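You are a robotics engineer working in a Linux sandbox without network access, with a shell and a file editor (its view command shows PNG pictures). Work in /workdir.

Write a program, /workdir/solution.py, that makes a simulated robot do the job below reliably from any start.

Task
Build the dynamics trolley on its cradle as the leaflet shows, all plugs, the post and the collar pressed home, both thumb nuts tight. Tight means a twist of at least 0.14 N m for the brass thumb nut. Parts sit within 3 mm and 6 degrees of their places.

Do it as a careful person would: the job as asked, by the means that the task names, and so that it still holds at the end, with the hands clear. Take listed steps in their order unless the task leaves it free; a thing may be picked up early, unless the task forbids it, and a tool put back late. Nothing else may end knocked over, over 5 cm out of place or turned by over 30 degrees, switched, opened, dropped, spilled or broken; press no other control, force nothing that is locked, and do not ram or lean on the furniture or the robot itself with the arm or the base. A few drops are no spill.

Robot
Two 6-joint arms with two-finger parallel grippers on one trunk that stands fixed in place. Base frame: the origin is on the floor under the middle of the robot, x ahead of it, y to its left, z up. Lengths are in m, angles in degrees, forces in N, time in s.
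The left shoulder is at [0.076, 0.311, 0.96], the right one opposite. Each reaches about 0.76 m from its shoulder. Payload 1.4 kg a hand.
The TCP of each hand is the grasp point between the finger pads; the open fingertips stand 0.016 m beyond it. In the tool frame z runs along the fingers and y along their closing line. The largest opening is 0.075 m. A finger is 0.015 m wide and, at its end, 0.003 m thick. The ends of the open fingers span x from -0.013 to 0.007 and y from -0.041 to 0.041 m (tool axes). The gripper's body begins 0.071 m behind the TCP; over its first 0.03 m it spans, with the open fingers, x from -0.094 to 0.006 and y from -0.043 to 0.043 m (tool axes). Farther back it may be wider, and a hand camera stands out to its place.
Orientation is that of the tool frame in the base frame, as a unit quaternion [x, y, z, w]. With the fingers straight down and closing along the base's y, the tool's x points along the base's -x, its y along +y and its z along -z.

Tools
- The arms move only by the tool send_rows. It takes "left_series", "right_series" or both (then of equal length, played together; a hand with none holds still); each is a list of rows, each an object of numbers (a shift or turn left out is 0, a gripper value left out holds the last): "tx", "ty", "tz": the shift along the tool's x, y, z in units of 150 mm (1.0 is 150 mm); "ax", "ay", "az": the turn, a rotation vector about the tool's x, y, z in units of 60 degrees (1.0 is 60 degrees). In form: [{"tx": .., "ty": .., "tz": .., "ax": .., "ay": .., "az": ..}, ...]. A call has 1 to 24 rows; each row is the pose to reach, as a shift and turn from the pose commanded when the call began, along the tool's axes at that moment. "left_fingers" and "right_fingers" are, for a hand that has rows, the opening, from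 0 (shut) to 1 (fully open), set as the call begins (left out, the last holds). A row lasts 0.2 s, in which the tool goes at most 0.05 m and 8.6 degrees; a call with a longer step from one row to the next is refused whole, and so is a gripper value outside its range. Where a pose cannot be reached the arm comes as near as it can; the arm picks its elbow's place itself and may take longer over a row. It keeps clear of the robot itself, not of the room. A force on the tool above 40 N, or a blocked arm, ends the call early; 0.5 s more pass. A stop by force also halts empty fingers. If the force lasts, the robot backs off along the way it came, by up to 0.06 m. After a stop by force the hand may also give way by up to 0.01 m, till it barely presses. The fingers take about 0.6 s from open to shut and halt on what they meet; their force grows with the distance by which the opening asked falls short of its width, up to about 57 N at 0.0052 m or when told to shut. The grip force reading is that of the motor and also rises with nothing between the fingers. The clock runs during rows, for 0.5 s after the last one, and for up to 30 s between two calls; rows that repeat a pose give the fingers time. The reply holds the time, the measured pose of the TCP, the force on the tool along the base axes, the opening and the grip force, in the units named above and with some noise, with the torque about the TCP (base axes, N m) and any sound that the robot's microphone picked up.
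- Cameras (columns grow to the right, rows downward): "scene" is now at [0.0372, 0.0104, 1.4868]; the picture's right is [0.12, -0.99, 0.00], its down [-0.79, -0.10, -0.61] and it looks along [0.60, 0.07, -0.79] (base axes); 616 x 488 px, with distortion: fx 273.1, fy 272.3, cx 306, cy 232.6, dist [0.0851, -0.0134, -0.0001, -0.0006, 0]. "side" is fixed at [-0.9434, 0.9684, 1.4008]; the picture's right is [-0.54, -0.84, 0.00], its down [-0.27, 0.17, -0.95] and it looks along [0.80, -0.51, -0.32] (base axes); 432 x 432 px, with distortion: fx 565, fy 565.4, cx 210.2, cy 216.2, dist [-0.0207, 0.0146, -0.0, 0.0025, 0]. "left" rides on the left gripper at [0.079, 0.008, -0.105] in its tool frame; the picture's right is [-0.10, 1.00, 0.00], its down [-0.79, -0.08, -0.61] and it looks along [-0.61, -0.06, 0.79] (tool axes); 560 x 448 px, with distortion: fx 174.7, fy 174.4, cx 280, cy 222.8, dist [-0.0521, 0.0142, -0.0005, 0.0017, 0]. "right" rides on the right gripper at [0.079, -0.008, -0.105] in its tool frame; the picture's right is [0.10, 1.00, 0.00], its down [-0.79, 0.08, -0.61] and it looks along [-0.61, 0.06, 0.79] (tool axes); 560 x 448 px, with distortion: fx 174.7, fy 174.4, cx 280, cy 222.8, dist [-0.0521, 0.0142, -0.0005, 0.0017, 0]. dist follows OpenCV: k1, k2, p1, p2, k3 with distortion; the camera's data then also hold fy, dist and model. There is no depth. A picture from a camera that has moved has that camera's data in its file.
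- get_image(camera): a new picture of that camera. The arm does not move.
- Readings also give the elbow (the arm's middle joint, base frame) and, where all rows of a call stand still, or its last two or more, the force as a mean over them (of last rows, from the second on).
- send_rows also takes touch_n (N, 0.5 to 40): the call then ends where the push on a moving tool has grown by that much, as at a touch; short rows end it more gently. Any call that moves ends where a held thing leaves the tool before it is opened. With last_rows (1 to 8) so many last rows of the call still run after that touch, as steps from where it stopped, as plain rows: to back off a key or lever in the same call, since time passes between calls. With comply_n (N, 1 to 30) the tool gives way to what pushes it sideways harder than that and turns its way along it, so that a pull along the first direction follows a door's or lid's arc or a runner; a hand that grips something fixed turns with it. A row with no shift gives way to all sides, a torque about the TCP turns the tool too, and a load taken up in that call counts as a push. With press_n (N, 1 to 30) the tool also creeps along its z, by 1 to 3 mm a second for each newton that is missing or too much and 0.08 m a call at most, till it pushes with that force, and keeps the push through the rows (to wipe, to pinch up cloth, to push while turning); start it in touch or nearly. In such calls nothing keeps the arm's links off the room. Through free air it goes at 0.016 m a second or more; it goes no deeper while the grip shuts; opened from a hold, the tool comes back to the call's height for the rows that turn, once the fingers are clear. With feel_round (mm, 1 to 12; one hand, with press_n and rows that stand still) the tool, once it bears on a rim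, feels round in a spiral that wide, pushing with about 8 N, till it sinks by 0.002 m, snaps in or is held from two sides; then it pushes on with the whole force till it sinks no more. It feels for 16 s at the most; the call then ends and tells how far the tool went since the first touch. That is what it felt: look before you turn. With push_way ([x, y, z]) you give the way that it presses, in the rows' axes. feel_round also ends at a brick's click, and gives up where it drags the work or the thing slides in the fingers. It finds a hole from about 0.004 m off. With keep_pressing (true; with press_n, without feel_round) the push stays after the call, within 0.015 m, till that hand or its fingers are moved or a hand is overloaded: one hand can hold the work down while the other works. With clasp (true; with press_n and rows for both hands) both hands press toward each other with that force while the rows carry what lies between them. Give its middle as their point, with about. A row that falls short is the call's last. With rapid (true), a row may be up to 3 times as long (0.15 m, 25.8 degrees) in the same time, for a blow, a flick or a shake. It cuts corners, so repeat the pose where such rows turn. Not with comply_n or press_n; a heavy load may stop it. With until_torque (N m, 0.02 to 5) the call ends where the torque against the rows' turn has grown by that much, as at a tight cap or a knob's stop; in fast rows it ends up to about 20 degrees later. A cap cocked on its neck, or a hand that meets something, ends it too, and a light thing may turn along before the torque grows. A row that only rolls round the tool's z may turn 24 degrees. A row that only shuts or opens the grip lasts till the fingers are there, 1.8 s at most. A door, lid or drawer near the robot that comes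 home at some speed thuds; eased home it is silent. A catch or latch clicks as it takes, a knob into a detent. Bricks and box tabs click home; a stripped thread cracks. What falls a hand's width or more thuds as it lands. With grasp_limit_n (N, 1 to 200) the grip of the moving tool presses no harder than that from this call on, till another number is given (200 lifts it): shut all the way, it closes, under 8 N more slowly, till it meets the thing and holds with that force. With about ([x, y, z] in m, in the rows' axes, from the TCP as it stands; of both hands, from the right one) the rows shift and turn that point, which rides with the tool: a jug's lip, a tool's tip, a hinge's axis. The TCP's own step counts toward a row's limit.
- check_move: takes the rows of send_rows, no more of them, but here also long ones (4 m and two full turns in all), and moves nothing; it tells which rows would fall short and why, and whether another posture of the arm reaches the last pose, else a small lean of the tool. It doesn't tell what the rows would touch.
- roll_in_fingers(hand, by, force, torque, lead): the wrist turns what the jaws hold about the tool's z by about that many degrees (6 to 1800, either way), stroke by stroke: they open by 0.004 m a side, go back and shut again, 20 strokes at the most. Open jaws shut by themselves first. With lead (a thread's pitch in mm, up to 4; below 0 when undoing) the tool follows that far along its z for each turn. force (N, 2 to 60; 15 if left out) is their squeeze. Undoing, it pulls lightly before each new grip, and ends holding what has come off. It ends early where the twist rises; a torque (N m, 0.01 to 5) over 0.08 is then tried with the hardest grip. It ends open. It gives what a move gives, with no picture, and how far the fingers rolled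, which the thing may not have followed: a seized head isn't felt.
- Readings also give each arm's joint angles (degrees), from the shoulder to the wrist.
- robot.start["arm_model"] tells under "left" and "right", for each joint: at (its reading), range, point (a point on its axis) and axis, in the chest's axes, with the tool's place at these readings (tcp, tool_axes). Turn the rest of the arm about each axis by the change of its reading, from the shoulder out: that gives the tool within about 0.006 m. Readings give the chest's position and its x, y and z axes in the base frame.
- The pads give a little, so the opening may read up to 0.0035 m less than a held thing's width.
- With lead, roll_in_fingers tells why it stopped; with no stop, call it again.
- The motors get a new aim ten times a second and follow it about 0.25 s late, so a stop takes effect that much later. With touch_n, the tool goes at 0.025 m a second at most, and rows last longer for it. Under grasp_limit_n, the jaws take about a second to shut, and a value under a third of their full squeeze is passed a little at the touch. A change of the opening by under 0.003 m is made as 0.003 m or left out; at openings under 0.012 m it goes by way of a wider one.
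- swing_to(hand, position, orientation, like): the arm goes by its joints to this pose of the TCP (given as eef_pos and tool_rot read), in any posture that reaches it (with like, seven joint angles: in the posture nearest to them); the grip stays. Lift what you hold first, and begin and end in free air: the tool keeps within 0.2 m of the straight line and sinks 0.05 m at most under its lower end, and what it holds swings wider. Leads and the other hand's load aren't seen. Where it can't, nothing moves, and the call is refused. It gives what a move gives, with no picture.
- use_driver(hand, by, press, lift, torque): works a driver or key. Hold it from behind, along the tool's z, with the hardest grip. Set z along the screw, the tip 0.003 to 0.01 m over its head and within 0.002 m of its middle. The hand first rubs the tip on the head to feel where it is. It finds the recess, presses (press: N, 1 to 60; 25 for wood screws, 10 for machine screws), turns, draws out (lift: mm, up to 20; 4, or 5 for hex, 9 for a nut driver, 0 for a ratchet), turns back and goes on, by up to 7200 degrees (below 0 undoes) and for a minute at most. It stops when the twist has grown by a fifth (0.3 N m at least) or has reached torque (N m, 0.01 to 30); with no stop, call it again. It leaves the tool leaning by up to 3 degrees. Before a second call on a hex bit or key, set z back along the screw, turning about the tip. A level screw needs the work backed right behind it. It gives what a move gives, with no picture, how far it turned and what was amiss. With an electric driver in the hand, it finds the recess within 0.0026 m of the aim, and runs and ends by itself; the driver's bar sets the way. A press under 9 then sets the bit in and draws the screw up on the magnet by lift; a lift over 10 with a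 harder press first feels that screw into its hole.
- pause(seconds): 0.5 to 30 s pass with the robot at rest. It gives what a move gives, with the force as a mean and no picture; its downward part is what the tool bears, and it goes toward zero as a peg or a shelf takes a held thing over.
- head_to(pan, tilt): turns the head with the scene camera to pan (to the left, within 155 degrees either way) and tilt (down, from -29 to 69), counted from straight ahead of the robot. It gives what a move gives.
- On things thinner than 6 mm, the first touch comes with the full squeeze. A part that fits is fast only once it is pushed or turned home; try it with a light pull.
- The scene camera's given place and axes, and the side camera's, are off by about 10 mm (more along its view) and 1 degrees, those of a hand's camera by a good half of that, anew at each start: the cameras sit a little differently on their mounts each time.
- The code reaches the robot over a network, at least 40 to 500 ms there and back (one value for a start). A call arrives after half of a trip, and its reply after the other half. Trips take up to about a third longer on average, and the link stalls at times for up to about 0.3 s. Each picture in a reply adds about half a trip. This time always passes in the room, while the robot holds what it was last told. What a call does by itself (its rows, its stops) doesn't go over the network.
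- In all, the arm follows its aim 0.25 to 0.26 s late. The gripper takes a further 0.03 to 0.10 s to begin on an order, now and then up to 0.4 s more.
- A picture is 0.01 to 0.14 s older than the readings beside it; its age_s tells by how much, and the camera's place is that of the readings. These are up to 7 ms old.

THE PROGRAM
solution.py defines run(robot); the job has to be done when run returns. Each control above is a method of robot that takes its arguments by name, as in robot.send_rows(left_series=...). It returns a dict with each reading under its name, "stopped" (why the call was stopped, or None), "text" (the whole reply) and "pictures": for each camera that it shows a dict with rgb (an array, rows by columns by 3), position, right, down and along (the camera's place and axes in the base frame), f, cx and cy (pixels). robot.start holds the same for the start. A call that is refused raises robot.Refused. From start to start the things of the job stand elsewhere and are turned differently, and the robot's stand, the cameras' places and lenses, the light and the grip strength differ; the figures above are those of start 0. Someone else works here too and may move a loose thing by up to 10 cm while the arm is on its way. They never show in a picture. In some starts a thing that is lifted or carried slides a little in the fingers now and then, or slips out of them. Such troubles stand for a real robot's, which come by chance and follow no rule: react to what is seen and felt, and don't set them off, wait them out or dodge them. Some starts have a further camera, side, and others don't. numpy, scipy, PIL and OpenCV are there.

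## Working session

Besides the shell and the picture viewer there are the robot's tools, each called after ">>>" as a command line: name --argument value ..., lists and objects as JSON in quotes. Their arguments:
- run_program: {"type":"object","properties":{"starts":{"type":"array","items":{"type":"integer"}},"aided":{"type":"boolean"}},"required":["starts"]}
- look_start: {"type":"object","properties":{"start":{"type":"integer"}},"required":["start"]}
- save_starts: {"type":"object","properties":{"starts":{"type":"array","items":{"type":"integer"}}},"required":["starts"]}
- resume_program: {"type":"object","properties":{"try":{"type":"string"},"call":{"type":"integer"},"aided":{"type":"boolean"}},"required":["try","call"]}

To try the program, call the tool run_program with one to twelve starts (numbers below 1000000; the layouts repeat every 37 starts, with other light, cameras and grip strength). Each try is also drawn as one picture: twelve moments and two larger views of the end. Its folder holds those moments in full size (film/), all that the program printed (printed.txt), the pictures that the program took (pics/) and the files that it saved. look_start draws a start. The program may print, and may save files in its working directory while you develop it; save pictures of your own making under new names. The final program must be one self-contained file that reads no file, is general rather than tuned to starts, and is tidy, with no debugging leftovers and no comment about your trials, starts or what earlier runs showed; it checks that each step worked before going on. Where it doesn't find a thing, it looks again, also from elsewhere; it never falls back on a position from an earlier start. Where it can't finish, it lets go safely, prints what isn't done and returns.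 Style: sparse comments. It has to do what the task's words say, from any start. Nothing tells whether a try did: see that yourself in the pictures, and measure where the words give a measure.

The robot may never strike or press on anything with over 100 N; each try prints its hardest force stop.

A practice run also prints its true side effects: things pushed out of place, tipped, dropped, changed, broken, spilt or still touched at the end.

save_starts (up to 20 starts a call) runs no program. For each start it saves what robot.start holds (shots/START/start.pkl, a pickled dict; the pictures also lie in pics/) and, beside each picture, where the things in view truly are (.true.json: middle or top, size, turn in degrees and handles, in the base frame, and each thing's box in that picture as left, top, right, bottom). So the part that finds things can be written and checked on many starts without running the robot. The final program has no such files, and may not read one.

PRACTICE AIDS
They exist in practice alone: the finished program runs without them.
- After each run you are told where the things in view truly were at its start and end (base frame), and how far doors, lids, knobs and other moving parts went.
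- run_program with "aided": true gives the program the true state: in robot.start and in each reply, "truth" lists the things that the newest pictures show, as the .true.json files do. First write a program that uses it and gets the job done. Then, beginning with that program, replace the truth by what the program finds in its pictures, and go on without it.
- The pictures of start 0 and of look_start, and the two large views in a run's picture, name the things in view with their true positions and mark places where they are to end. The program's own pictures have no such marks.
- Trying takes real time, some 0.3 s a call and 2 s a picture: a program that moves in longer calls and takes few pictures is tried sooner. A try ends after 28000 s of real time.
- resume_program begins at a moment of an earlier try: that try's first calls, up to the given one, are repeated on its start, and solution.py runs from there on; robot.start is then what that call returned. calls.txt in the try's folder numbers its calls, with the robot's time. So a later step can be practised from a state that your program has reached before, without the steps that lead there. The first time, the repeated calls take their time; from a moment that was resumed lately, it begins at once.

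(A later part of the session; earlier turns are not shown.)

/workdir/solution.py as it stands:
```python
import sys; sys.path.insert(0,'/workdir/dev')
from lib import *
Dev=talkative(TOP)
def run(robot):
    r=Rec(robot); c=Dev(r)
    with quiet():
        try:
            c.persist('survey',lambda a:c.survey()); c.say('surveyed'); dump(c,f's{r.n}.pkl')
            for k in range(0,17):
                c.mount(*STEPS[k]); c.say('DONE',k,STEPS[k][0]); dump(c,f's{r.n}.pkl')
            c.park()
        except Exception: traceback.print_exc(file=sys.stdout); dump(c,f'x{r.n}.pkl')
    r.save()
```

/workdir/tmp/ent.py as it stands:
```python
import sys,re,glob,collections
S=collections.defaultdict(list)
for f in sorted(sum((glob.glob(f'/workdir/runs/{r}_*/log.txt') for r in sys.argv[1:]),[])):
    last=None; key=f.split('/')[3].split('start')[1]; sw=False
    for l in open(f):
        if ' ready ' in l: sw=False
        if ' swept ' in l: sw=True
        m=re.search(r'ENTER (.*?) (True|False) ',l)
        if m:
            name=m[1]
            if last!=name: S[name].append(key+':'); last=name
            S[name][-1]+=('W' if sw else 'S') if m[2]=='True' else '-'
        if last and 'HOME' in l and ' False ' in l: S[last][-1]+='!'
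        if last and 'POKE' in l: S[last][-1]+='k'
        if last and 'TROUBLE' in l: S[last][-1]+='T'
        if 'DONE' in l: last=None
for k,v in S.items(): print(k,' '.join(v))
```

>>> run_program --starts '[44,38,41,63,42,43,54,57,39,46,67,70]' --aided true

```text
start 44: the program ran to its end; ended at 4505 s after 2990 calls; force stops 1, the hardest at 40 N; side effects: none; picture: runs/028_start44/film.png
truly, at the start (base frame, m): wheel set middle [0.323, 0.441, 0.785], turned -90.0 degrees; wheel set middle [0.323, 0.363, 0.785], turned -90.0 degrees; ballast block middle [0.433, 0.425, 0.772], turned -90.0 degrees; trolley deck middle [0.498, 0.365, 0.779], turned -90.0 degrees; brass mass middle [0.359, -0.187, 0.776], turned 177.0 degrees; brass mass middle [0.355, -0.267, 0.776], turned 177.0 degrees; red mass middle [0.351, -0.347, 0.777], turned 177.0 degrees; timing card middle [0.49, -0.274, 0.789], turned -93.0 degrees; axle keeper middle [0.249, 0.23, 0.749], turned 123.0 degrees; brass thumb nut middle [0.284, -0.179, 0.769], turned 177.0 degrees; axle keeper middle [0.345, 0.223, 0.749], turned -169.0 degrees; brass thumb nut middle [0.281, -0.244, 0.769], turned 177.0 degrees; mass post middle [0.276, -0.348, 0.778], turned 177.0 degrees; grip collar middle [0.278, -0.298, 0.769], turned 177.0 degrees; card clip middle [0.429, -0.186, 0.773], turned -93.0 degrees; red buffer middle [0.421, -0.345, 0.766], turned -93.0 degrees
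truly, at the end (base frame, m): wheel set middle [0.437, -0.038, 0.786], turned 90.0 degrees; wheel set middle [0.438, 0.138, 0.786], turned 89.0 degrees; ballast block middle [0.438, 0.05, 0.789], turned -90.0 degrees; trolley deck middle [0.438, 0.05, 0.812], turned -90.0 degrees; brass mass middle [0.438, 0.05, 0.823], turned -163.0 degrees; brass mass middle [0.438, 0.05, 0.83], turned -150.0 degrees; red mass middle [0.438, 0.051, 0.839], turned -135.0 degrees; timing card middle [0.438, 0.143, 0.859], turned -90.0 degrees; axle keeper middle [0.438, 0.138, 0.792], turned 90.0 degrees; brass thumb nut middle [0.438, 0.102, 0.818], turned 112.0 degrees; axle keeper middle [0.437, -0.038, 0.792], turned 90.0 degrees; brass thumb nut middle [0.438, -0.002, 0.818], turned -96.0 degrees; mass post middle [0.438, 0.05, 0.836], turned 143.0 degrees; grip collar middle [0.438, 0.05, 0.852], turned -177.0 degrees; card clip middle [0.438, 0.14, 0.827], turned -90.0 degrees; red buffer middle [0.437, -0.08, 0.795], turned -90.0 degrees
#2990 4504s    TEXT stops so far: 1, the hardest at 40 N [-3.5 2.6 -1.6]

start 38: the program ran to its end; ended at 2337 s after 1331 calls; force stops 0; side effects: none; picture: runs/028_start38/film.png
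truly, at the start (base frame, m): wheel set middle [0.32, 0.366, 0.785], turned -87.0 degrees; wheel set middle [0.323, 0.288, 0.785], turned -87.0 degrees; ballast block middle [0.43, 0.355, 0.772], turned -87.0 degrees; trolley deck middle [0.498, 0.298, 0.779], turned -87.0 degrees; brass mass middle [0.381, -0.284, 0.776], turned -176.0 degrees; brass mass middle [0.387, -0.364, 0.776], turned -176.0 degrees; red mass middle [0.393, -0.444, 0.777], turned -176.0 degrees; timing card middle [0.521, -0.354, 0.789], turned -86.0 degrees; axle keeper middle [0.243, 0.181, 0.749], turned 71.0 degrees; brass thumb nut middle [0.305, -0.285, 0.769], turned -176.0 degrees; axle keeper middle [0.357, 0.209, 0.764], turned -87.0 degrees; brass thumb nut middle [0.31, -0.35, 0.769], turned -176.0 degrees; mass post middle [0.318, -0.455, 0.778], turned -176.0 degrees; grip collar middle [0.315, -0.405, 0.769], turned -176.0 degrees; card clip middle [0.45, -0.274, 0.773], turned -86.0 degrees; red buffer middle [0.462, -0.433, 0.766], turned -86.0 degrees
truly, at the end (base frame, m): wheel set middle [0.437, -0.139, 0.786], turned 90.0 degrees; wheel set middle [0.437, 0.037, 0.786], turned -90.0 degrees; ballast block middle [0.437, -0.051, 0.789], turned -90.0 degrees; trolley deck middle [0.437, -0.05, 0.812], turned -90.0 degrees; brass mass middle [0.437, -0.05, 0.823], turned -149.0 degrees; brass mass middle [0.437, -0.05, 0.83], turned -136.0 degrees; red mass middle [0.437, -0.051, 0.839], turned -141.0 degrees; timing card middle [0.436, 0.041, 0.86], turned 89.0 degrees; axle keeper middle [0.438, 0.038, 0.792], turned 90.0 degrees; brass thumb nut middle [0.438, 0.002, 0.818], turned 110.0 degrees; axle keeper middle [0.437, -0.138, 0.792], turned -90.0 degrees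; brass thumb nut middle [0.437, -0.102, 0.818], turned -139.0 degrees; mass post middle [0.437, -0.05, 0.835], turned -120.0 degrees; grip collar middle [0.437, -0.05, 0.852], turned -120.0 degrees; card clip middle [0.437, 0.04, 0.828], turned -90.0 degrees; red buffer middle [0.437, -0.18, 0.795], turned -90.0 degrees
#1330 2332s DONE 16 card

start 41: the program ran to its end; ended at 3620 s after 1926 calls; force stops 0; side effects: none; picture: runs/028_start41/film.png
truly, at the start (base frame, m): wheel set middle [0.376, 0.345, 0.785], turned -95.0 degrees; wheel set middle [0.369, 0.267, 0.785], turned -95.0 degrees; ballast block middle [0.484, 0.32, 0.772], turned -95.0 degrees; trolley deck middle [0.544, 0.255, 0.779], turned -95.0 degrees; brass mass middle [0.362, -0.297, 0.776], turned -174.0 degrees; brass mass middle [0.37, -0.376, 0.776], turned -174.0 degrees; red mass middle [0.379, -0.456, 0.777], turned -174.0 degrees; timing card middle [0.505, -0.362, 0.789], turned -84.0 degrees; axle keeper middle [0.333, 0.189, 0.764], turned -95.0 degrees; brass thumb nut middle [0.287, -0.3, 0.769], turned -174.0 degrees; axle keeper middle [0.393, 0.184, 0.764], turned -95.0 degrees; brass thumb nut middle [0.294, -0.365, 0.769], turned -174.0 degrees; mass post middle [0.305, -0.469, 0.778], turned -174.0 degrees; grip collar middle [0.3, -0.419, 0.769], turned -174.0 degrees; card clip middle [0.431, -0.284, 0.773], turned -84.0 degrees; red buffer middle [0.448, -0.443, 0.766], turned -84.0 degrees
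truly, at the end (base frame, m): wheel set middle [0.437, -0.139, 0.786], turned 90.0 degrees; wheel set middle [0.438, 0.037, 0.786], turned -90.0 degrees; ballast block middle [0.437, -0.051, 0.789], turned -90.0 degrees; trolley deck middle [0.437, -0.05, 0.812], turned -90.0 degrees; brass mass middle [0.437, -0.05, 0.823], turned -150.0 degrees; brass mass middle [0.437, -0.05, 0.83], turned -135.0 degrees; red mass middle [0.437, -0.05, 0.839], turned -104.0 degrees; timing card middle [0.436, 0.04, 0.859], turned 90.0 degrees; axle keeper middle [0.437, 0.038, 0.792], turned -90.0 degrees; brass thumb nut middle [0.438, 0.001, 0.818], turned -42.0 degrees; axle keeper middle [0.438, -0.138, 0.792], turned -90.0 degrees; brass thumb nut middle [0.438, -0.103, 0.818], turned -108.0 degrees; mass post middle [0.437, -0.05, 0.835], turned -105.0 degrees; grip collar middle [0.437, -0.05, 0.852], turned -124.0 degrees; card clip middle [0.437, 0.04, 0.827], turned -90.0 degrees; red buffer middle [0.438, -0.18, 0.796], turned -90.0 degrees
#1925 3614s DONE 16 card

start 63: the program ran to its end; ended at 3298 s after 2061 calls; force stops 0; side effects: none; picture: runs/028_start63/film.png
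truly, at the start (base frame, m): wheel set middle [0.341, 0.389, 0.785], turned -83.0 degrees; wheel set middle [0.351, 0.311, 0.785], turned -83.0 degrees; ballast block middle [0.452, 0.387, 0.772], turned -83.0 degrees; trolley deck middle [0.524, 0.336, 0.779], turned -83.0 degrees; brass mass middle [0.339, -0.23, 0.776], turned -174.0 degrees; brass mass middle [0.348, -0.31, 0.776], turned -174.0 degrees; red mass middle [0.357, -0.39, 0.777], turned -174.0 degrees; timing card middle [0.482, -0.295, 0.789], turned -84.0 degrees; axle keeper middle [0.332, 0.227, 0.764], turned -83.0 degrees; brass thumb nut middle [0.264, -0.234, 0.769], turned -174.0 degrees; axle keeper middle [0.391, 0.235, 0.764], turned -83.0 degrees; brass thumb nut middle [0.271, -0.298, 0.769], turned -174.0 degrees; mass post middle [0.283, -0.403, 0.778], turned -174.0 degrees; grip collar middle [0.277, -0.353, 0.769], turned -174.0 degrees; card clip middle [0.408, -0.218, 0.773], turned -84.0 degrees; red buffer middle [0.426, -0.376, 0.766], turned -84.0 degrees
truly, at the end (base frame, m): wheel set middle [0.438, -0.088, 0.786], turned 90.0 degrees; wheel set middle [0.438, 0.088, 0.786], turned -90.0 degrees; ballast block middle [0.438, 0.0, 0.789], turned -90.0 degrees; trolley deck middle [0.438, 0.0, 0.812], turned -90.0 degrees; brass mass middle [0.438, 0.0, 0.823], turned -135.0 degrees; brass mass middle [0.438, 0.0, 0.83], turned -120.0 degrees; red mass middle [0.438, 0.0, 0.839], turned -120.0 degrees; timing card middle [0.307, -0.08, 0.741], turned 117.0 degrees; axle keeper middle [0.438, 0.088, 0.792], turned -90.0 degrees; brass thumb nut middle [0.438, 0.052, 0.818], turned 91.0 degrees; axle keeper middle [0.438, -0.088, 0.792], turned -90.0 degrees; brass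 thumb nut middle [0.438, -0.052, 0.818], turned 169.0 degrees; mass post middle [0.438, 0.0, 0.835], turned -89.0 degrees; grip collar middle [0.438, 0.0, 0.852], turned 137.0 degrees; card clip middle [0.438, 0.09, 0.827], turned -90.0 degrees; red buffer middle [0.438, -0.13, 0.796], turned -90.0 degrees
lib.Trouble: fitting the card failed

start 42: the program ran to its end; ended at 4685 s after 2671 calls; force stops 0; side effects: none; picture: runs/028_start42/film.png
truly, at the start (base frame, m): wheel set middle [0.398, 0.3, 0.785], turned -75.0 degrees; wheel set middle [0.418, 0.225, 0.785], turned -75.0 degrees; ballast block middle [0.508, 0.313, 0.772], turned -75.0 degrees; trolley deck middle [0.586, 0.272, 0.779], turned -75.0 degrees; brass mass middle [0.481, -0.326, 0.776], turned -179.0 degrees; brass mass middle [0.482, -0.406, 0.776], turned -179.0 degrees; red mass middle [0.484, -0.486, 0.777], turned -179.0 degrees; timing card middle [0.617, -0.404, 0.789], turned -89.0 degrees; axle keeper middle [0.41, 0.139, 0.764], turned -75.0 degrees; brass thumb nut middle [0.406, -0.323, 0.769], turned -179.0 degrees; axle keeper middle [0.314, 0.338, 0.749], turned -138.0 degrees; brass thumb nut middle [0.407, -0.388, 0.769], turned -179.0 degrees; mass post middle [0.409, -0.493, 0.778], turned -179.0 degrees; grip collar middle [0.408, -0.443, 0.769], turned -179.0 degrees; card clip middle [0.551, -0.32, 0.773], turned -89.0 degrees; red buffer middle [0.554, -0.48, 0.766], turned -89.0 degrees
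truly, at the end (base frame, m): wheel set middle [0.54, -0.188, 0.786], turned -91.0 degrees; wheel set middle [0.541, -0.012, 0.786], turned -91.0 degrees; ballast block middle [0.54, -0.1, 0.789], turned 90.0 degrees; trolley deck middle [0.54, -0.099, 0.812], turned -90.0 degrees; brass mass middle [0.54, -0.099, 0.823], turned -45.0 degrees; brass mass middle [0.54, -0.099, 0.83], turned -146.0 degrees; red mass middle [0.54, -0.099, 0.839], turned -119.0 degrees; timing card middle [0.54, -0.011, 0.859], turned 90.0 degrees; axle keeper middle [0.539, -0.188, 0.792], turned -90.0 degrees; brass thumb nut middle [0.54, -0.048, 0.818], turned -162.0 degrees; axle keeper middle [0.541, -0.012, 0.792], turned 90.0 degrees; brass thumb nut middle [0.539, -0.152, 0.818], turned -49.0 degrees; mass post middle [0.54, -0.099, 0.836], turned -124.0 degrees; grip collar middle [0.541, -0.099, 0.852], turned -22.0 degrees; card clip middle [0.54, -0.01, 0.827], turned -90.0 degrees; red buffer middle [0.538, -0.23, 0.796], turned -90.0 degrees
#2670 4679s DONE 16 card

start 43: the simulator could not run this start; take another

start 54: the program ran to its end; ended at 2670 s after 1657 calls; force stops 0; side effects: none; picture: runs/028_start54/film.png
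truly, at the start (base frame, m): wheel set middle [0.464, 0.494, 0.785], turned -93.0 degrees; wheel set middle [0.461, 0.416, 0.785], turned -93.0 degrees; ballast block middle [0.574, 0.473, 0.772], turned -93.0 degrees; trolley deck middle [0.636, 0.41, 0.779], turned -93.0 degrees; brass mass middle [0.445, -0.131, 0.776], turned -176.0 degrees; brass mass middle [0.45, -0.211, 0.776], turned -176.0 degrees; red mass middle [0.455, -0.291, 0.777], turned -176.0 degrees; timing card middle [0.584, -0.203, 0.789], turned -86.0 degrees; axle keeper middle [0.427, 0.337, 0.764], turned -93.0 degrees; brass thumb nut middle [0.37, -0.131, 0.769], turned -176.0 degrees; axle keeper middle [0.487, 0.334, 0.764], turned -93.0 degrees; brass thumb nut middle [0.374, -0.196, 0.769], turned -176.0 degrees; mass post middle [0.38, -0.301, 0.778], turned -176.0 degrees; grip collar middle [0.377, -0.251, 0.769], turned -176.0 degrees; card clip middle [0.514, -0.122, 0.773], turned -86.0 degrees; red buffer middle [0.524, -0.281, 0.766], turned -86.0 degrees
truly, at the end (base frame, m): wheel set middle [0.538, 0.012, 0.786], turned 90.0 degrees; wheel set middle [0.537, 0.188, 0.786], turned 90.0 degrees; ballast block middle [0.538, 0.1, 0.789], turned -90.0 degrees; trolley deck middle [0.538, 0.1, 0.812], turned -89.0 degrees; brass mass middle [0.538, 0.1, 0.823], turned -133.0 degrees; brass mass middle [0.537, 0.1, 0.83], turned -149.0 degrees; red mass middle [0.537, 0.1, 0.839], turned -133.0 degrees; timing card middle [0.535, 0.192, 0.86], turned -89.0 degrees; axle keeper middle [0.537, 0.188, 0.792], turned -90.0 degrees; brass thumb nut middle [0.537, 0.152, 0.818], turned -115.0 degrees; axle keeper middle [0.537, 0.012, 0.792], turned -90.0 degrees; brass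 thumb nut middle [0.537, 0.048, 0.818], turned -142.0 degrees; mass post middle [0.538, 0.1, 0.835], turned -85.0 degrees; grip collar middle [0.538, 0.1, 0.852], turned -91.0 degrees; card clip middle [0.536, 0.19, 0.828], turned -89.0 degrees; red buffer middle [0.537, -0.03, 0.795], turned -90.0 degrees
#1655 2662s DONE 16 card

start 57: the program ran to its end; ended at 3596 s after 2135 calls; force stops 0; side effects: none; picture: runs/028_start57/film.png
truly, at the start (base frame, m): wheel set middle [0.392, 0.447, 0.785], turned -92.0 degrees; wheel set middle [0.389, 0.369, 0.785], turned -92.0 degrees; ballast block middle [0.501, 0.428, 0.772], turned -92.0 degrees; trolley deck middle [0.564, 0.365, 0.779], turned -92.0 degrees; brass mass middle [0.485, -0.193, 0.776], turned -178.0 degrees; brass mass middle [0.487, -0.273, 0.776], turned -178.0 degrees; red mass middle [0.489, -0.353, 0.777], turned -178.0 degrees; timing card middle [0.622, -0.269, 0.789], turned -88.0 degrees; axle keeper middle [0.356, 0.29, 0.764], turned -92.0 degrees; brass thumb nut middle [0.41, -0.19, 0.769], turned -178.0 degrees; axle keeper middle [0.312, 0.482, 0.749], turned -96.0 degrees; brass thumb nut middle [0.411, -0.255, 0.769], turned -178.0 degrees; mass post middle [0.414, -0.36, 0.778], turned -178.0 degrees; grip collar middle [0.413, -0.31, 0.769], turned -178.0 degrees; card clip middle [0.555, -0.186, 0.773], turned -88.0 degrees; red buffer middle [0.559, -0.345, 0.766], turned -88.0 degrees
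truly, at the end (base frame, m): wheel set middle [0.538, -0.038, 0.786], turned 90.0 degrees; wheel set middle [0.539, 0.138, 0.786], turned 90.0 degrees; ballast block middle [0.538, 0.05, 0.789], turned -90.0 degrees; trolley deck middle [0.538, 0.051, 0.812], turned -90.0 degrees; brass mass middle [0.538, 0.05, 0.823], turned -135.0 degrees; brass mass middle [0.538, 0.051, 0.83], turned -134.0 degrees; red mass middle [0.538, 0.051, 0.839], turned -144.0 degrees; timing card middle [0.535, 0.141, 0.86], turned 90.0 degrees; axle keeper middle [0.538, -0.038, 0.792], turned -90.0 degrees; brass thumb nut middle [0.538, 0.102, 0.818], turned -144.0 degrees; axle keeper middle [0.538, 0.138, 0.792], turned -90.0 degrees; brass thumb nut middle [0.538, -0.002, 0.818], turned -161.0 degrees; mass post middle [0.538, 0.051, 0.836], turned -120.0 degrees; grip collar middle [0.538, 0.051, 0.852], turned -159.0 degrees; card clip middle [0.537, 0.141, 0.828], turned -90.0 degrees; red buffer middle [0.538, -0.079, 0.795], turned -90.0 degrees
#2133 3588s DONE 16 card

start 39: the simulator could not run this start; take another

start 46: the program did not end by itself; ended at 1637 s after 1151 calls; force stops 0; side effects: tr deck is still touched; picture: runs/028_start46/film.png
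truly, at the start (base frame, m): wheel set middle [0.448, 0.379, 0.785], turned -91.0 degrees; wheel set middle [0.446, 0.301, 0.785], turned -91.0 degrees; ballast block middle [0.557, 0.36, 0.772], turned -91.0 degrees; trolley deck middle [0.621, 0.299, 0.779], turned -91.0 degrees; brass mass middle [0.504, -0.232, 0.776], turned -173.0 degrees; brass mass middle [0.514, -0.312, 0.776], turned -173.0 degrees; red mass middle [0.525, -0.391, 0.777], turned -173.0 degrees; timing card middle [0.648, -0.294, 0.789], turned -83.0 degrees; axle keeper middle [0.414, 0.221, 0.764], turned -91.0 degrees; brass thumb nut middle [0.429, -0.237, 0.769], turned -173.0 degrees; axle keeper middle [0.431, 0.163, 0.749], turned 175.0 degrees; brass thumb nut middle [0.437, -0.301, 0.769], turned -173.0 degrees; mass post middle [0.451, -0.405, 0.778], turned -173.0 degrees; grip collar middle [0.444, -0.356, 0.769], turned -173.0 degrees; card clip middle [0.573, -0.218, 0.773], turned -83.0 degrees; red buffer middle [0.593, -0.376, 0.766], turned -83.0 degrees
truly, at the end (base frame, m): wheel set middle [0.588, -0.088, 0.786], turned -90.0 degrees; wheel set middle [0.589, 0.088, 0.786], turned -90.0 degrees; ballast block middle [0.588, 0.0, 0.789], turned -90.0 degrees; trolley deck middle [0.589, 0.0, 0.816], turned -91.0 degrees; brass mass middle [0.504, -0.232, 0.776], turned -173.0 degrees; brass mass middle [0.514, -0.312, 0.776], turned -173.0 degrees; red mass middle [0.525, -0.391, 0.777], turned -173.0 degrees; timing card middle [0.648, -0.294, 0.789], turned -83.0 degrees; axle keeper middle [0.588, -0.088, 0.792], turned -90.0 degrees; brass thumb nut middle [0.429, -0.237, 0.769], turned -173.0 degrees; axle keeper middle [0.588, 0.088, 0.801], turned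 -90.0 degrees; brass thumb nut middle [0.437, -0.301, 0.769], turned -173.0 degrees; mass post middle [0.451, -0.405, 0.778], turned -173.0 degrees; grip collar middle [0.444, -0.356, 0.769], turned -173.0 degrees; card clip middle [0.573, -0.218, 0.773], turned -83.0 degrees; red buffer middle [0.588, -0.129, 0.796], turned -90.0 degrees

start 67: the program ran to its end; ended at 2838 s after 1682 calls; force stops 0; side effects: none; picture: runs/028_start67/film.png
truly, at the start (base frame, m): wheel set middle [0.491, 0.499, 0.785], turned -91.0 degrees; wheel set middle [0.491, 0.421, 0.785], turned -91.0 degrees; ballast block middle [0.601, 0.483, 0.772], turned -91.0 degrees; trolley deck middle [0.666, 0.422, 0.779], turned -91.0 degrees; brass mass middle [0.493, -0.138, 0.776], turned -171.0 degrees; brass mass middle [0.506, -0.217, 0.776], turned -171.0 degrees; red mass middle [0.519, -0.296, 0.777], turned -171.0 degrees; timing card middle [0.639, -0.195, 0.789], turned -81.0 degrees; axle keeper middle [0.46, 0.341, 0.764], turned -91.0 degrees; brass thumb nut middle [0.418, -0.145, 0.769], turned -171.0 degrees; axle keeper middle [0.473, 0.27, 0.749], turned 29.0 degrees; brass thumb nut middle [0.428, -0.209, 0.769], turned -171.0 degrees; mass post middle [0.445, -0.313, 0.778], turned -171.0 degrees; grip collar middle [0.437, -0.264, 0.769], turned -171.0 degrees; card clip middle [0.561, -0.122, 0.773], turned -81.0 degrees; red buffer middle [0.587, -0.279, 0.766], turned -81.0 degrees
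truly, at the end (base frame, m): wheel set middle [0.588, 0.011, 0.786], turned 90.0 degrees; wheel set middle [0.588, 0.187, 0.786], turned -90.0 degrees; ballast block middle [0.588, 0.099, 0.789], turned -90.0 degrees; trolley deck middle [0.588, 0.1, 0.812], turned -89.0 degrees; brass mass middle [0.588, 0.1, 0.823], turned -149.0 degrees; brass mass middle [0.587, 0.1, 0.83], turned -146.0 degrees; red mass middle [0.587, 0.1, 0.839], turned -136.0 degrees; timing card middle [0.429, -0.015, 0.741], turned -146.0 degrees; axle keeper middle [0.588, 0.012, 0.792], turned -90.0 degrees; brass thumb nut middle [0.588, 0.151, 0.818], turned -116.0 degrees; axle keeper middle [0.588, 0.187, 0.792], turned -90.0 degrees; brass thumb nut middle [0.588, 0.047, 0.818], turned -154.0 degrees; mass post middle [0.587, 0.1, 0.836], turned -149.0 degrees; grip collar middle [0.587, 0.1, 0.852], turned -89.0 degrees; card clip middle [0.586, 0.19, 0.827], turned 91.0 degrees; red buffer middle [0.588, -0.03, 0.796], turned -90.0 degrees
lib.Trouble: fitting the card failed

start 70: the simulator could not run this start; take another
```

```bash
cd /workdir && cp -r src tmp/src_028 && ls runs | tail -12 && python3 tmp/ent.py 028 && for d in runs/028_*; do echo == $d; grep -E 'TROUBLE' $d/log.txt | cut -c1-170; tail -1 $d/log.txt | cut -c1-150; done
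```

```text
028_start38
028_start39
028_start41
028_start42
028_start43
028_start44
028_start46
028_start54
028_start57
028_start63
028_start67
028_start70
wheel set 38:W 38:W 39:W 39:W 41:W 41:W!S 42:W!W 42:W 43:W 43:W 44:W 44:W 46:S 46:W 54:W 54:W!W!W 57:W 57:W 63:W 63:W 67:-W 67:W 70:WTW!W 70:W!W
ballast 38:S 39:S 41:S!S 42:--S!-----T--------TS 43:-S 44:-S!---S!S!-TS 46:S!--S!S 54:S 57:--ST-S 63:S 67:S 70:S
keeper 38:W 38:W 39:W 39:-W 41:--W 41:---W 42:------------T-------W 42:--W 43:--W!k 43:W!k 44:------------T----W 44:W 46:W 46:--------ST----S!kTS!kk 54:W 54:W 57:----W 57:-----W 63:W 63:---W!k 67:------W 67:--W 70:W 70:W
tow eye 38:----------W 39:W 41:W!k 42:W 43:-----------W!k 44:------------TW!k 46:---W 54:----W 57:W 63:-W 67:W 70:-----W!Tk
buffer 38:W!k 39:-W 41:------------T--W 42:---W 43:-W 44:-W 46:W 54:W 57:W 63:-----W 67:W 70:W
deck 38:W 39:W 41:W 42:S 43:W 44:W 46:W!-W!---------TW!-S!W!S!W 54:W 57:W 63:W 67:-W 70:---------W
nut 38:S 38:W 39:S 39:W 41:-W 41:---W 42:---S 42:--ST 43:W 43:---W 44:--W 44:---W 54:W 54:---W 57:W 57:--S 63:-W 63:-S 67:W 67:ST 70:W 70:S
post 38:W 39:W 41:W 42:---S 44:W 54:------------TW 57:W 63:W 67:W
brass mass 38:W 38:S 39:W 41:W 41:W 42:----S 42:S 44:W 44:S 54:W 54:W 57:------------TTW 57:S 63:W 63:W 67:-W 67:W
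red mass 38:W 41:W 42:W 44:--W 54:W 57:S 63:-W 67:-W
clip 38:-W 41:W 42:----W 44:W 54:W 57:------WTW 63:W 67:W
collar 38:W 41:S 42:------------T--S 44:------------T------------T---------W 54:---W 57:-------S 63:S 67:----W
card 38:W 41:------------T------------T------------TS 42:S 44:------------T------------TW 54:----------S 57:S 63:------------T------------T------------T------------T------------TT
== runs/028_start38
#1117 1912s TROUBLE Trouble the right arm stopped: stopped in row 7 (right hand): the held thing left the tool; the commanded pose is now the measured one send129<follow1
#1130 1939s TROUBLE Trouble the red mass is not where it was approach67<grasp71<bring31<fit99
#1330 2332s DONE 16 card
== runs/028_start39
#891 1900s TROUBLE Trouble the brass mass is not where it was approach67<grasp71<bring31<fit99
#939 2042s TROUBLE Trouble the brass mass is not where it was approach67<grasp71<bring31<fit99
#939 2042s TROUBLE Trouble the brass mass is not where it was approach67<grasp71<bring31<fit99
== runs/028_start41
#633 1006s TROUBLE Trouble the buffer does not go in insert242<bring34<fit99
#1574 3014s TROUBLE Trouble the card does not go in insert242<bring34<fit99
#1725 3264s TROUBLE Trouble the card does not go in insert242<bring34<fit99
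#1896 3561s TROUBLE Trouble the card does not go in insert242<bring34<fit99
#1925 3614s DONE 16 card
== runs/028_start42
#335 521s TROUBLE Trouble the ballast does not go in insert242<bring34<fit99
#515 776s TROUBLE Trouble the ballast does not go in insert242<bring34<fit99
#835 1244s TROUBLE Trouble the keeper does not go in insert242<bring34<fit99
#1671 2843s TROUBLE Trouble the right fingers missed the nut shut41<take_hold61<tighten64<<lambda>107
#2500 4370s TROUBLE Trouble the collar does not go in insert242<bring34<fit99
#2592 4531s TROUBLE Trouble the left fingers do not get to the card close_on54<hand_over128<bring33<bring28<fit99
#2670 4679s DONE 16 card
== runs/028_start43
#1082 1900s   settle 1.08 in 3
== runs/028_start44
#311 409s TROUBLE Trouble the ballast does not go in insert242<bring34<fit99
#602 764s TROUBLE Trouble the keeper does not go in insert242<bring34<fit99
#738 942s TROUBLE Trouble the right fingers do not get to the keeper close_on54<grasp71<bring31<fit99
#1043 1326s TROUBLE Trouble the tow eye does not go in insert242<bring34<fit99
#2201 3384s TROUBLE Trouble the collar does not go in insert242<bring34<fit99
#2433 3677s TROUBLE Trouble the collar does not go in insert242<bring34<fit99
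#2775 4183s TROUBLE Trouble the card does not go in insert242<bring34<fit99
#2938 4398s TROUBLE Trouble the card does not go in insert242<bring34<fit99
#2990 4504s    TEXT stops so far: 1, the hardest at 40 N [-3.5 2.6 -1.6]
== runs/028_start46
#107 190s TROUBLE Trouble the left arm stopped: stopped in row 5 (left hand): the held thing left the tool; the commanded pose is now the measured one send129<follow145<t
#445 672s TROUBLE Trouble the keeper has come out of its seat press_home395<insert238<bring34<fit99
#526 788s TROUBLE Trouble the keeper is not home confirm470<fit101
#1026 1487s TROUBLE Trouble the deck does not go in insert242<bring34<fit99
#1148 1634s   gauge 4.7 [0.5 0.2 3.2]1 T[-6.7 0.9 6.6]/3 F[1 -2 4]
== runs/028_start54
#1156 1812s TROUBLE Trouble the post does not go in insert242<bring34<fit99
#1655 2662s DONE 16 card
== runs/028_start57
#176 273s TROUBLE Trouble the ballast is not home confirm470<fit101
#574 844s TROUBLE Trouble the left fingers do not get to the tow eye close_on54<hand_over128<bring33<fit99
#594 867s TROUBLE Trouble the left fingers missed the tow eye shut41<close_on55<hand_over128<bring33<fit99
#1515 2576s TROUBLE Trouble the brass mass does not go in insert242<bring34<fit99
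#1519 2582s TROUBLE Trouble the brass mass cannot be set in with this grip insert230<bring34<fit99
#1626 2793s TROUBLE Trouble the right arm stopped: stopped in row 6 (right hand): the held thing left the tool; the commanded pose is now the measured one send129<follow1
#1639 2819s TROUBLE Trouble the red mass is not where it was approach67<grasp71<bring31<fit99
#1847 3144s TROUBLE Trouble the clip has come out of its seat press_home395<insert238<bring34<fit99
#2133 3588s DONE 16 card
== runs/028_start63
#1406 2364s TROUBLE Trouble the card does not go in insert242<bring34<fit99
#1562 2576s TROUBLE Trouble the card does not go in insert242<bring34<fit99
#1740 2838s TROUBLE Trouble the card does not go in insert242<bring34<fit99
#1881 3028s TROUBLE Trouble the card does not go in insert242<bring34<fit99
#2038 3239s TROUBLE Trouble the card does not go in insert242<bring34<fit99
#2061 3297s TROUBLE Trouble no hand gets at the card draw97<bring27<fit99
lib.Trouble: fitting the card failed
== runs/028_start67
#972 1504s TROUBLE Trouble the left fingers missed the nut shut41<take_hold61<tighten64<<lambda>107
#1263 2087s TROUBLE Trouble the right arm is held up follow149<travel204<insert232<bring34<fit99
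#1533 2488s TROUBLE Trouble the right fingers do not get to the card close_on54<hand_over128<bring33<bring28<fit99
#1555 2527s TROUBLE Trouble the right fingers do not get to the card close_on54<hand_over128<bring33<fit99
#1604 2642s TROUBLE Trouble the card does not show in the fingers study110<hand_over123<bring33<bring28<fit99
#1617 2682s TROUBLE Trouble the right arm has no free way travel203<approach62<grasp71<draw93<bring27<fit99
#1659 2780s TROUBLE Trouble the left fingers do not get to the card close_on54<hand_over128<bring33<bring28<fit99
#1682 2838s TROUBLE Trouble no hand gets at the card draw97<bring27<fit99
lib.Trouble: fitting the card failed
== runs/028_start70
#29 60s TROUBLE Trouble the hands cannot meet at the wheel set hand_over116<bring33<fit99
#85 149s TROUBLE Trouble the wheel set is not home confirm470<fit101
#503 791s TROUBLE Trouble the tow eye is not home confirm470<fit101
#1211 2072s PLAN post 3.0 [('r', 11, 40)] 401s
```

```bash
cd /workdir && ls -la runs/028_start46 | head -30; ls runs/028_start43 runs/028_start39 2>&1 | head -40; cat runs/028_start46/printed.txt | tail; df -h /workdir | tail -1; free -g; du -sh runs
```

```text
total 72968
drwxr-xr-x  5 agent agent    4096 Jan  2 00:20 .
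drwxr-xr-x 69 agent agent    4096 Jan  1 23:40 ..
-rw-r--r--  1 agent agent   25793 Jan  1  1970 calls.txt
drwxr-xr-x  2 agent agent    4096 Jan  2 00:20 film
-rw-r--r--  1 agent agent 1140799 Jan  1  1970 film.png
-rw-r--r--  1 agent agent   33324 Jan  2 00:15 log.txt
drwxr-xr-x  2 agent agent    4096 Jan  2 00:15 ov
drwxr-xr-x  2 agent agent   20480 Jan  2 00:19 pics
-rw-r--r--  1 agent agent       0 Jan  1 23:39 printed.txt
-rw-r--r--  1 agent agent 9179766 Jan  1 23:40 s18.pkl
-rw-r--r--  1 agent agent 9180636 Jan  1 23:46 s261.pkl
-rw-r--r--  1 agent agent 9181246 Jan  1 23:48 s315.pkl
-rw-r--r--  1 agent agent 9179997 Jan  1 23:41 s55.pkl
-rw-r--r--  1 agent agent 9181433 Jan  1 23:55 s601.pkl
-rw-r--r--  1 agent agent 9181616 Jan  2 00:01 s756.pkl
-rw-r--r--  1 agent agent 9181798 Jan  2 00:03 s796.pkl
-rw-r--r--  1 agent agent 9180179 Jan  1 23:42 s93.pkl
-rw-r--r--  1 agent agent     492 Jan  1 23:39 solution.py
runs/028_start39:
log.txt
ov
pics
printed.txt
s149.pkl
s18.pkl
s189.pkl
s237.pkl
s349.pkl
s407.pkl
s445.pkl
s58.pkl
s638.pkl
s850.pkl
s884.pkl
s934.pkl
s99.pkl
solution.py

runs/028_start43:
log.txt
ov
pics
printed.txt
s102.pkl
s168.pkl
s17.pkl
s289.pkl
s358.pkl
s60.pkl
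s636.pkl
s699.pkl
s749.pkl
s951.pkl
solution.py
/dev/vda        252G   18G   64G  22% /
               total        used        free      shared  buff/cache   available
Mem:               3           0           3           0           0           3
Swap:              0           0           0
14G	runs
```

```bash
cd /workdir && for d in runs/028_*; do echo $d $(stat -c '%y' $d/solution.py | cut -c12-19) $(stat -c '%y' $d/log.txt | cut -c12-19) $(ls -la $d/log.pkl 2>/dev/null | awk '{print int($5/1e6)"MB"}'); done; dmesg 2>/dev/null | tail -5; cat dev/lg.sh; bash dev/lg.sh 028_start63 1250 1410 | cut -c1-150
```

```text
runs/028_start38 23:39:44 00:45:22 172MB
runs/028_start39 23:40:10 00:28:02
runs/028_start41 23:40:11 01:21:28 218MB
runs/028_start42 23:40:11 01:42:12 267MB
runs/028_start43 23:39:57 00:27:11
runs/028_start44 23:39:55 01:56:52 311MB
runs/028_start46 23:39:43 00:15:30
runs/028_start54 23:39:56 01:01:49 206MB
runs/028_start57 23:40:09 01:26:40 253MB
runs/028_start63 23:39:44 01:23:49 234MB
runs/028_start67 23:39:43 00:56:51 233MB
runs/028_start70 23:39:56 00:34:51
#!/bin/bash
# lg.sh RUN FROM TO
awk -v a=$2 -v b=$3 '/^#/{n=substr($1,2)+0} n>=a&&n<=b' /workdir/runs/$1/log.txt | grep -v -E 'TEXT stops so far: [0-9]+ \[|^  File|^    ' | sed -E 's/^(#[0-9]+) [0-9]+s +/\1 /; s/ local  doubt.*//; s/ doubt.*//; s/the commanded pose is now the measured one//; s/-?\b0\.0([] ])/0\1/g' | cut -c1-170
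#1250 sunk [2.0 -13.2 24.9]3 T[-2.2 -11.1 24.6]/2 F[1 0 -1]
#1254 ready [1.1 0.9 21.8]1 T[-1.2 -0.1 21.6]/1 F[4 1 0]
#1255 sunk [-0.5 -0.5 12.3]0 T[-2.2 -1.1 13.6]/0 F[-1 -1 0]
#1256 swept 1 [1.3 -7.4 9.1]1 T[-1.2 -5.1 10.6]/1 F[-0 1 2]
#1258 gauge inf [-0.3 -14.7 1.1]3 T[-1.2 -11.1 2.6]/2 F[1 2 3]
#1258 ENTER card False [-0.3 -14.7 1.1]3 T[-1.2 -11.1 2.6]/2 F[1 2 3] lean 28
#1260 sunk [1.1 -14.2 21.3]3 T[-2.2 -12.1 20.6]/2 F[-0 0 -1]
#1263 ready [1.3 0.5 22.6]1 T[-0.2 -0.1 21.6]/1 F[6 4 0]
#1264 sunk [-1.0 0 9.2]0 T[-1.2 -1.1 9.6]/0 F[-2 -3 0]
#1266 gauge inf [-2.2 -6.2 0.6]2 T[-1.2 -5.1 1.6]/1 F[-3 -2 1]
#1266 ENTER card False [-2.2 -6.2 0.6]2 T[-1.2 -5.1 1.6]/1 F[-3 -2 1] lean 29
#1268 sunk [0.5 -6.1 28.0]1 T[-1.2 -6.1 26.6]/1 F[1 2 -1]
#1275 settle 1.92 in 6
#1275 ready [0.3 -0.1 21.8]1 T[-0.2 -1.1 21.6]/1 F[-0 -0 -1]
#1276 sunk [-1.5 -1.3 9.9]1 T[-1.2 -2.1 10.6]/0 F[0 -0 2]
#1278 gauge inf [-2.8 -7.4 1.1]2 T[-1.2 -6.1 1.6]/2 F[-0 1 3]
#1278 ENTER card False [-2.8 -7.4 1.1]2 T[-1.2 -6.1 1.6]/2 F[-0 1 3] lean 28
#1280 sunk [0.6 -6.9 25.5]2 T[-1.2 -6.1 23.6]/1 F[2 2 -2]
#1283 locate rl 0.74 moved [0 0.1 -0.1][0.1 0 0] T[-1.5 0.9 0.5]/1 
#1290 settle 4.77 in 6
#1290 ready [3.4 3.4 27.1]1 T[2.8 3.8 27.6]/2 F[0 -0 0]
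#1291 sunk [1.4 2.3 15.5]0 T[0.8 2.8 17.6]/1 F[-0 -2 3]
#1298 swept 7 [0.5 2.6 15.1]1 T[0.8 2.8 16.6]/1 F[-0 -3 5]
#1299 ENTER card False [1.3 1.5 14.6]1 T[0.8 2.8 16.6]/1 F[-3 -2 4] lean 30
#1300 sunk [-0.1 -0.8 17.5]1 T[-1.2 0.8 16.6]/1 F[3 3 -1]
#1307 settle 3.65 in 6
#1307 ready [2.6 1.3 20.3]0 T[-0.2 3.8 20.6]/1 F[-2 -1 -1]
#1308 sunk [0.7 0.1 9.7]1 T[-1.2 2.8 10.6]/1 F[-1 -1 1]
#1310 gauge inf [-2.9 -6.7 1.4]3 T[-1.2 -4.2 2.6]/2 F[-2 -1 1]
#1310 ENTER card False [-2.9 -6.7 1.4]3 T[-1.2 -4.2 2.6]/2 F[-2 -1 1] lean 28
#1312 sunk [0.9 -6.5 25.0]2 T[-1.2 -4.2 23.6]/2 F[2 2 -1]
#1319 settle 2.11 in 6
#1319 ready [0.6 -0.7 19.7]0 T[-4.2 -3.2 19.6]/0 F[3 2 1]
#1320 sunk [-0.7 -1.2 15.8]1 T[-4.2 -3.2 16.6]/0 F[-5 -4 2]
#1333 swept 13 [-2.5 0.8 16.0]1 T[-4.2 -3.2 16.6]/0 F[0 -2 5]
#1334 ENTER card False [-1.5 -0.6 15.6]1 T[-4.2 -3.2 16.6]/0 F[-1 -1 5] lean 30
#1335 sunk [-2.2 -1.9 18.5]1 T[-5.2 -5.2 17.6]/0 F[5 4 -1]
#1339 ready [0.8 0.3 21.4]1 T[-2.2 -3.2 20.6]/1 F[0 -0 0]
#1340 sunk [0.4 0.6 12.9]0 T[-2.2 -3.2 13.6]/1 F[-2 -3 1]
#1341 swept 1 [2.0 -5.4 8.0]1 T[-2.2 -6.2 8.6]/1 F[2 1 2]
#1343 gauge inf [0.5 -11.0 1.2]2 T[-2.2 -11.2 1.6]/2 F[-0 0 4]
#1343 ENTER card False [0.5 -11.0 1.2]2 T[-2.2 -11.2 1.6]/2 F[-0 0 4] lean 28
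#1345 sunk [3.7 -9.8 25.9]2 T[-1.2 -11.2 24.6]/2 F[2 1 -2]
#1348 locate rl 0.71 moved [0.3 0.1 -0.3][-0.1 -0.1 0.1] T[-0.9 1.0 0.4]/0 
#1355 settle 1.33 in 6
#1355 ready [2.1 1.3 24.8]1 T[0.8 1.7 23.6]/1 F[2 1 -1]
#1356 sunk [-0.8 0 12.0]0 T[-1.2 0.7 12.6]/0 F[-2 -3 1]
#1357 swept 1 [0.5 -7.2 7.9]1 T[-1.2 -4.3 8.6]/1 F[0 0 2]
#1359 gauge inf [-1.1 -12.3 1.6]3 T[-1.2 -8.3 1.6]/2 F[1 1 4]
#1359 ENTER card False [-1.1 -12.3 1.6]3 T[-1.2 -8.3 1.6]/2 F[1 1 4] lean 27
#1361 sunk [1.4 -11.4 22.8]2 T[-1.2 -8.3 21.6]/2 F[3 2 -2]
#1364 ready [1.4 1.0 24.0]1 T[-2.2 -2.3 22.6]/1 F[-2 -2 -2]
#1365 sunk [0.6 1.7 14.5]0 T[-2.2 -1.3 14.6]/0 F[-5 -4 -1]
#1366 swept 1 [2.4 -6.5 9.2]2 T[-1.2 -7.3 9.6]/1 F[1 1 1]
#1368 gauge inf [0.7 -13.1 3.4]3 T[-1.2 -12.3 3.6]/3 F[-0 -0 2]
#1368 ENTER card False [0.7 -13.1 3.4]3 T[-1.2 -12.3 3.6]/3 F[-0 -0 2] lean 27
#1370 sunk [3.6 -14.2 25.8]3 T[-1.2 -14.3 24.6]/3 F[2 2 -2]
#1377 settle 3.49 in 6
#1377 ready [-0.4 -0.3 22.9]0 T[-3.2 -4.3 22.6]/0 F[-2 -2 -0]
#1378 sunk [-1.8 -0.7 16.6]0 T[-4.2 -5.3 16.6]/0 F[-2 -3 2]
#1386 swept 8 [-2.9 0.2 16.9]1 T[-4.2 -4.3 16.6]/0 F[2 -1 6]
#1387 ENTER card False [-1.4 -1.7 16.1]1 T[-4.2 -4.3 16.6]/0 F[-0 -1 5] lean 29
#1388 sunk [-3.1 -2.9 20.6]1 T[-6.2 -6.3 18.6]/1 F[5 4 -0]
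#1395 ready [1.0 0.8 22.8]1 T[-3.2 -2.3 22.6]/1 F[1 1 -0]
#1396 sunk [-0.4 -0.1 16.6]1 T[-4.2 -2.3 17.6]/1 F[-3 -2 2]
#1402 swept 6 [-0.7 -7.1 11.2]2 T[-1.2 -11.3 11.6]/1 F[1 -1 2]
#1404 gauge inf [-0.6 -11.6 6.7]2 T[-1.2 -13.3 7.6]/2 F[-2 -0 2]
#1404 ENTER card False [-0.6 -11.6 6.7]2 T[-1.2 -13.3 7.6]/2 F[-2 -0 2] lean 28
#1406 sunk [2.4 -12.3 21.2]2 T[-1.2 -14.3 19.6]/2 F[1 1 -2]
#1406 TROUBLE Trouble the card does not go in insert242<bring34<fit99
Fitting the card, attempt 1: the card does not go in.
```

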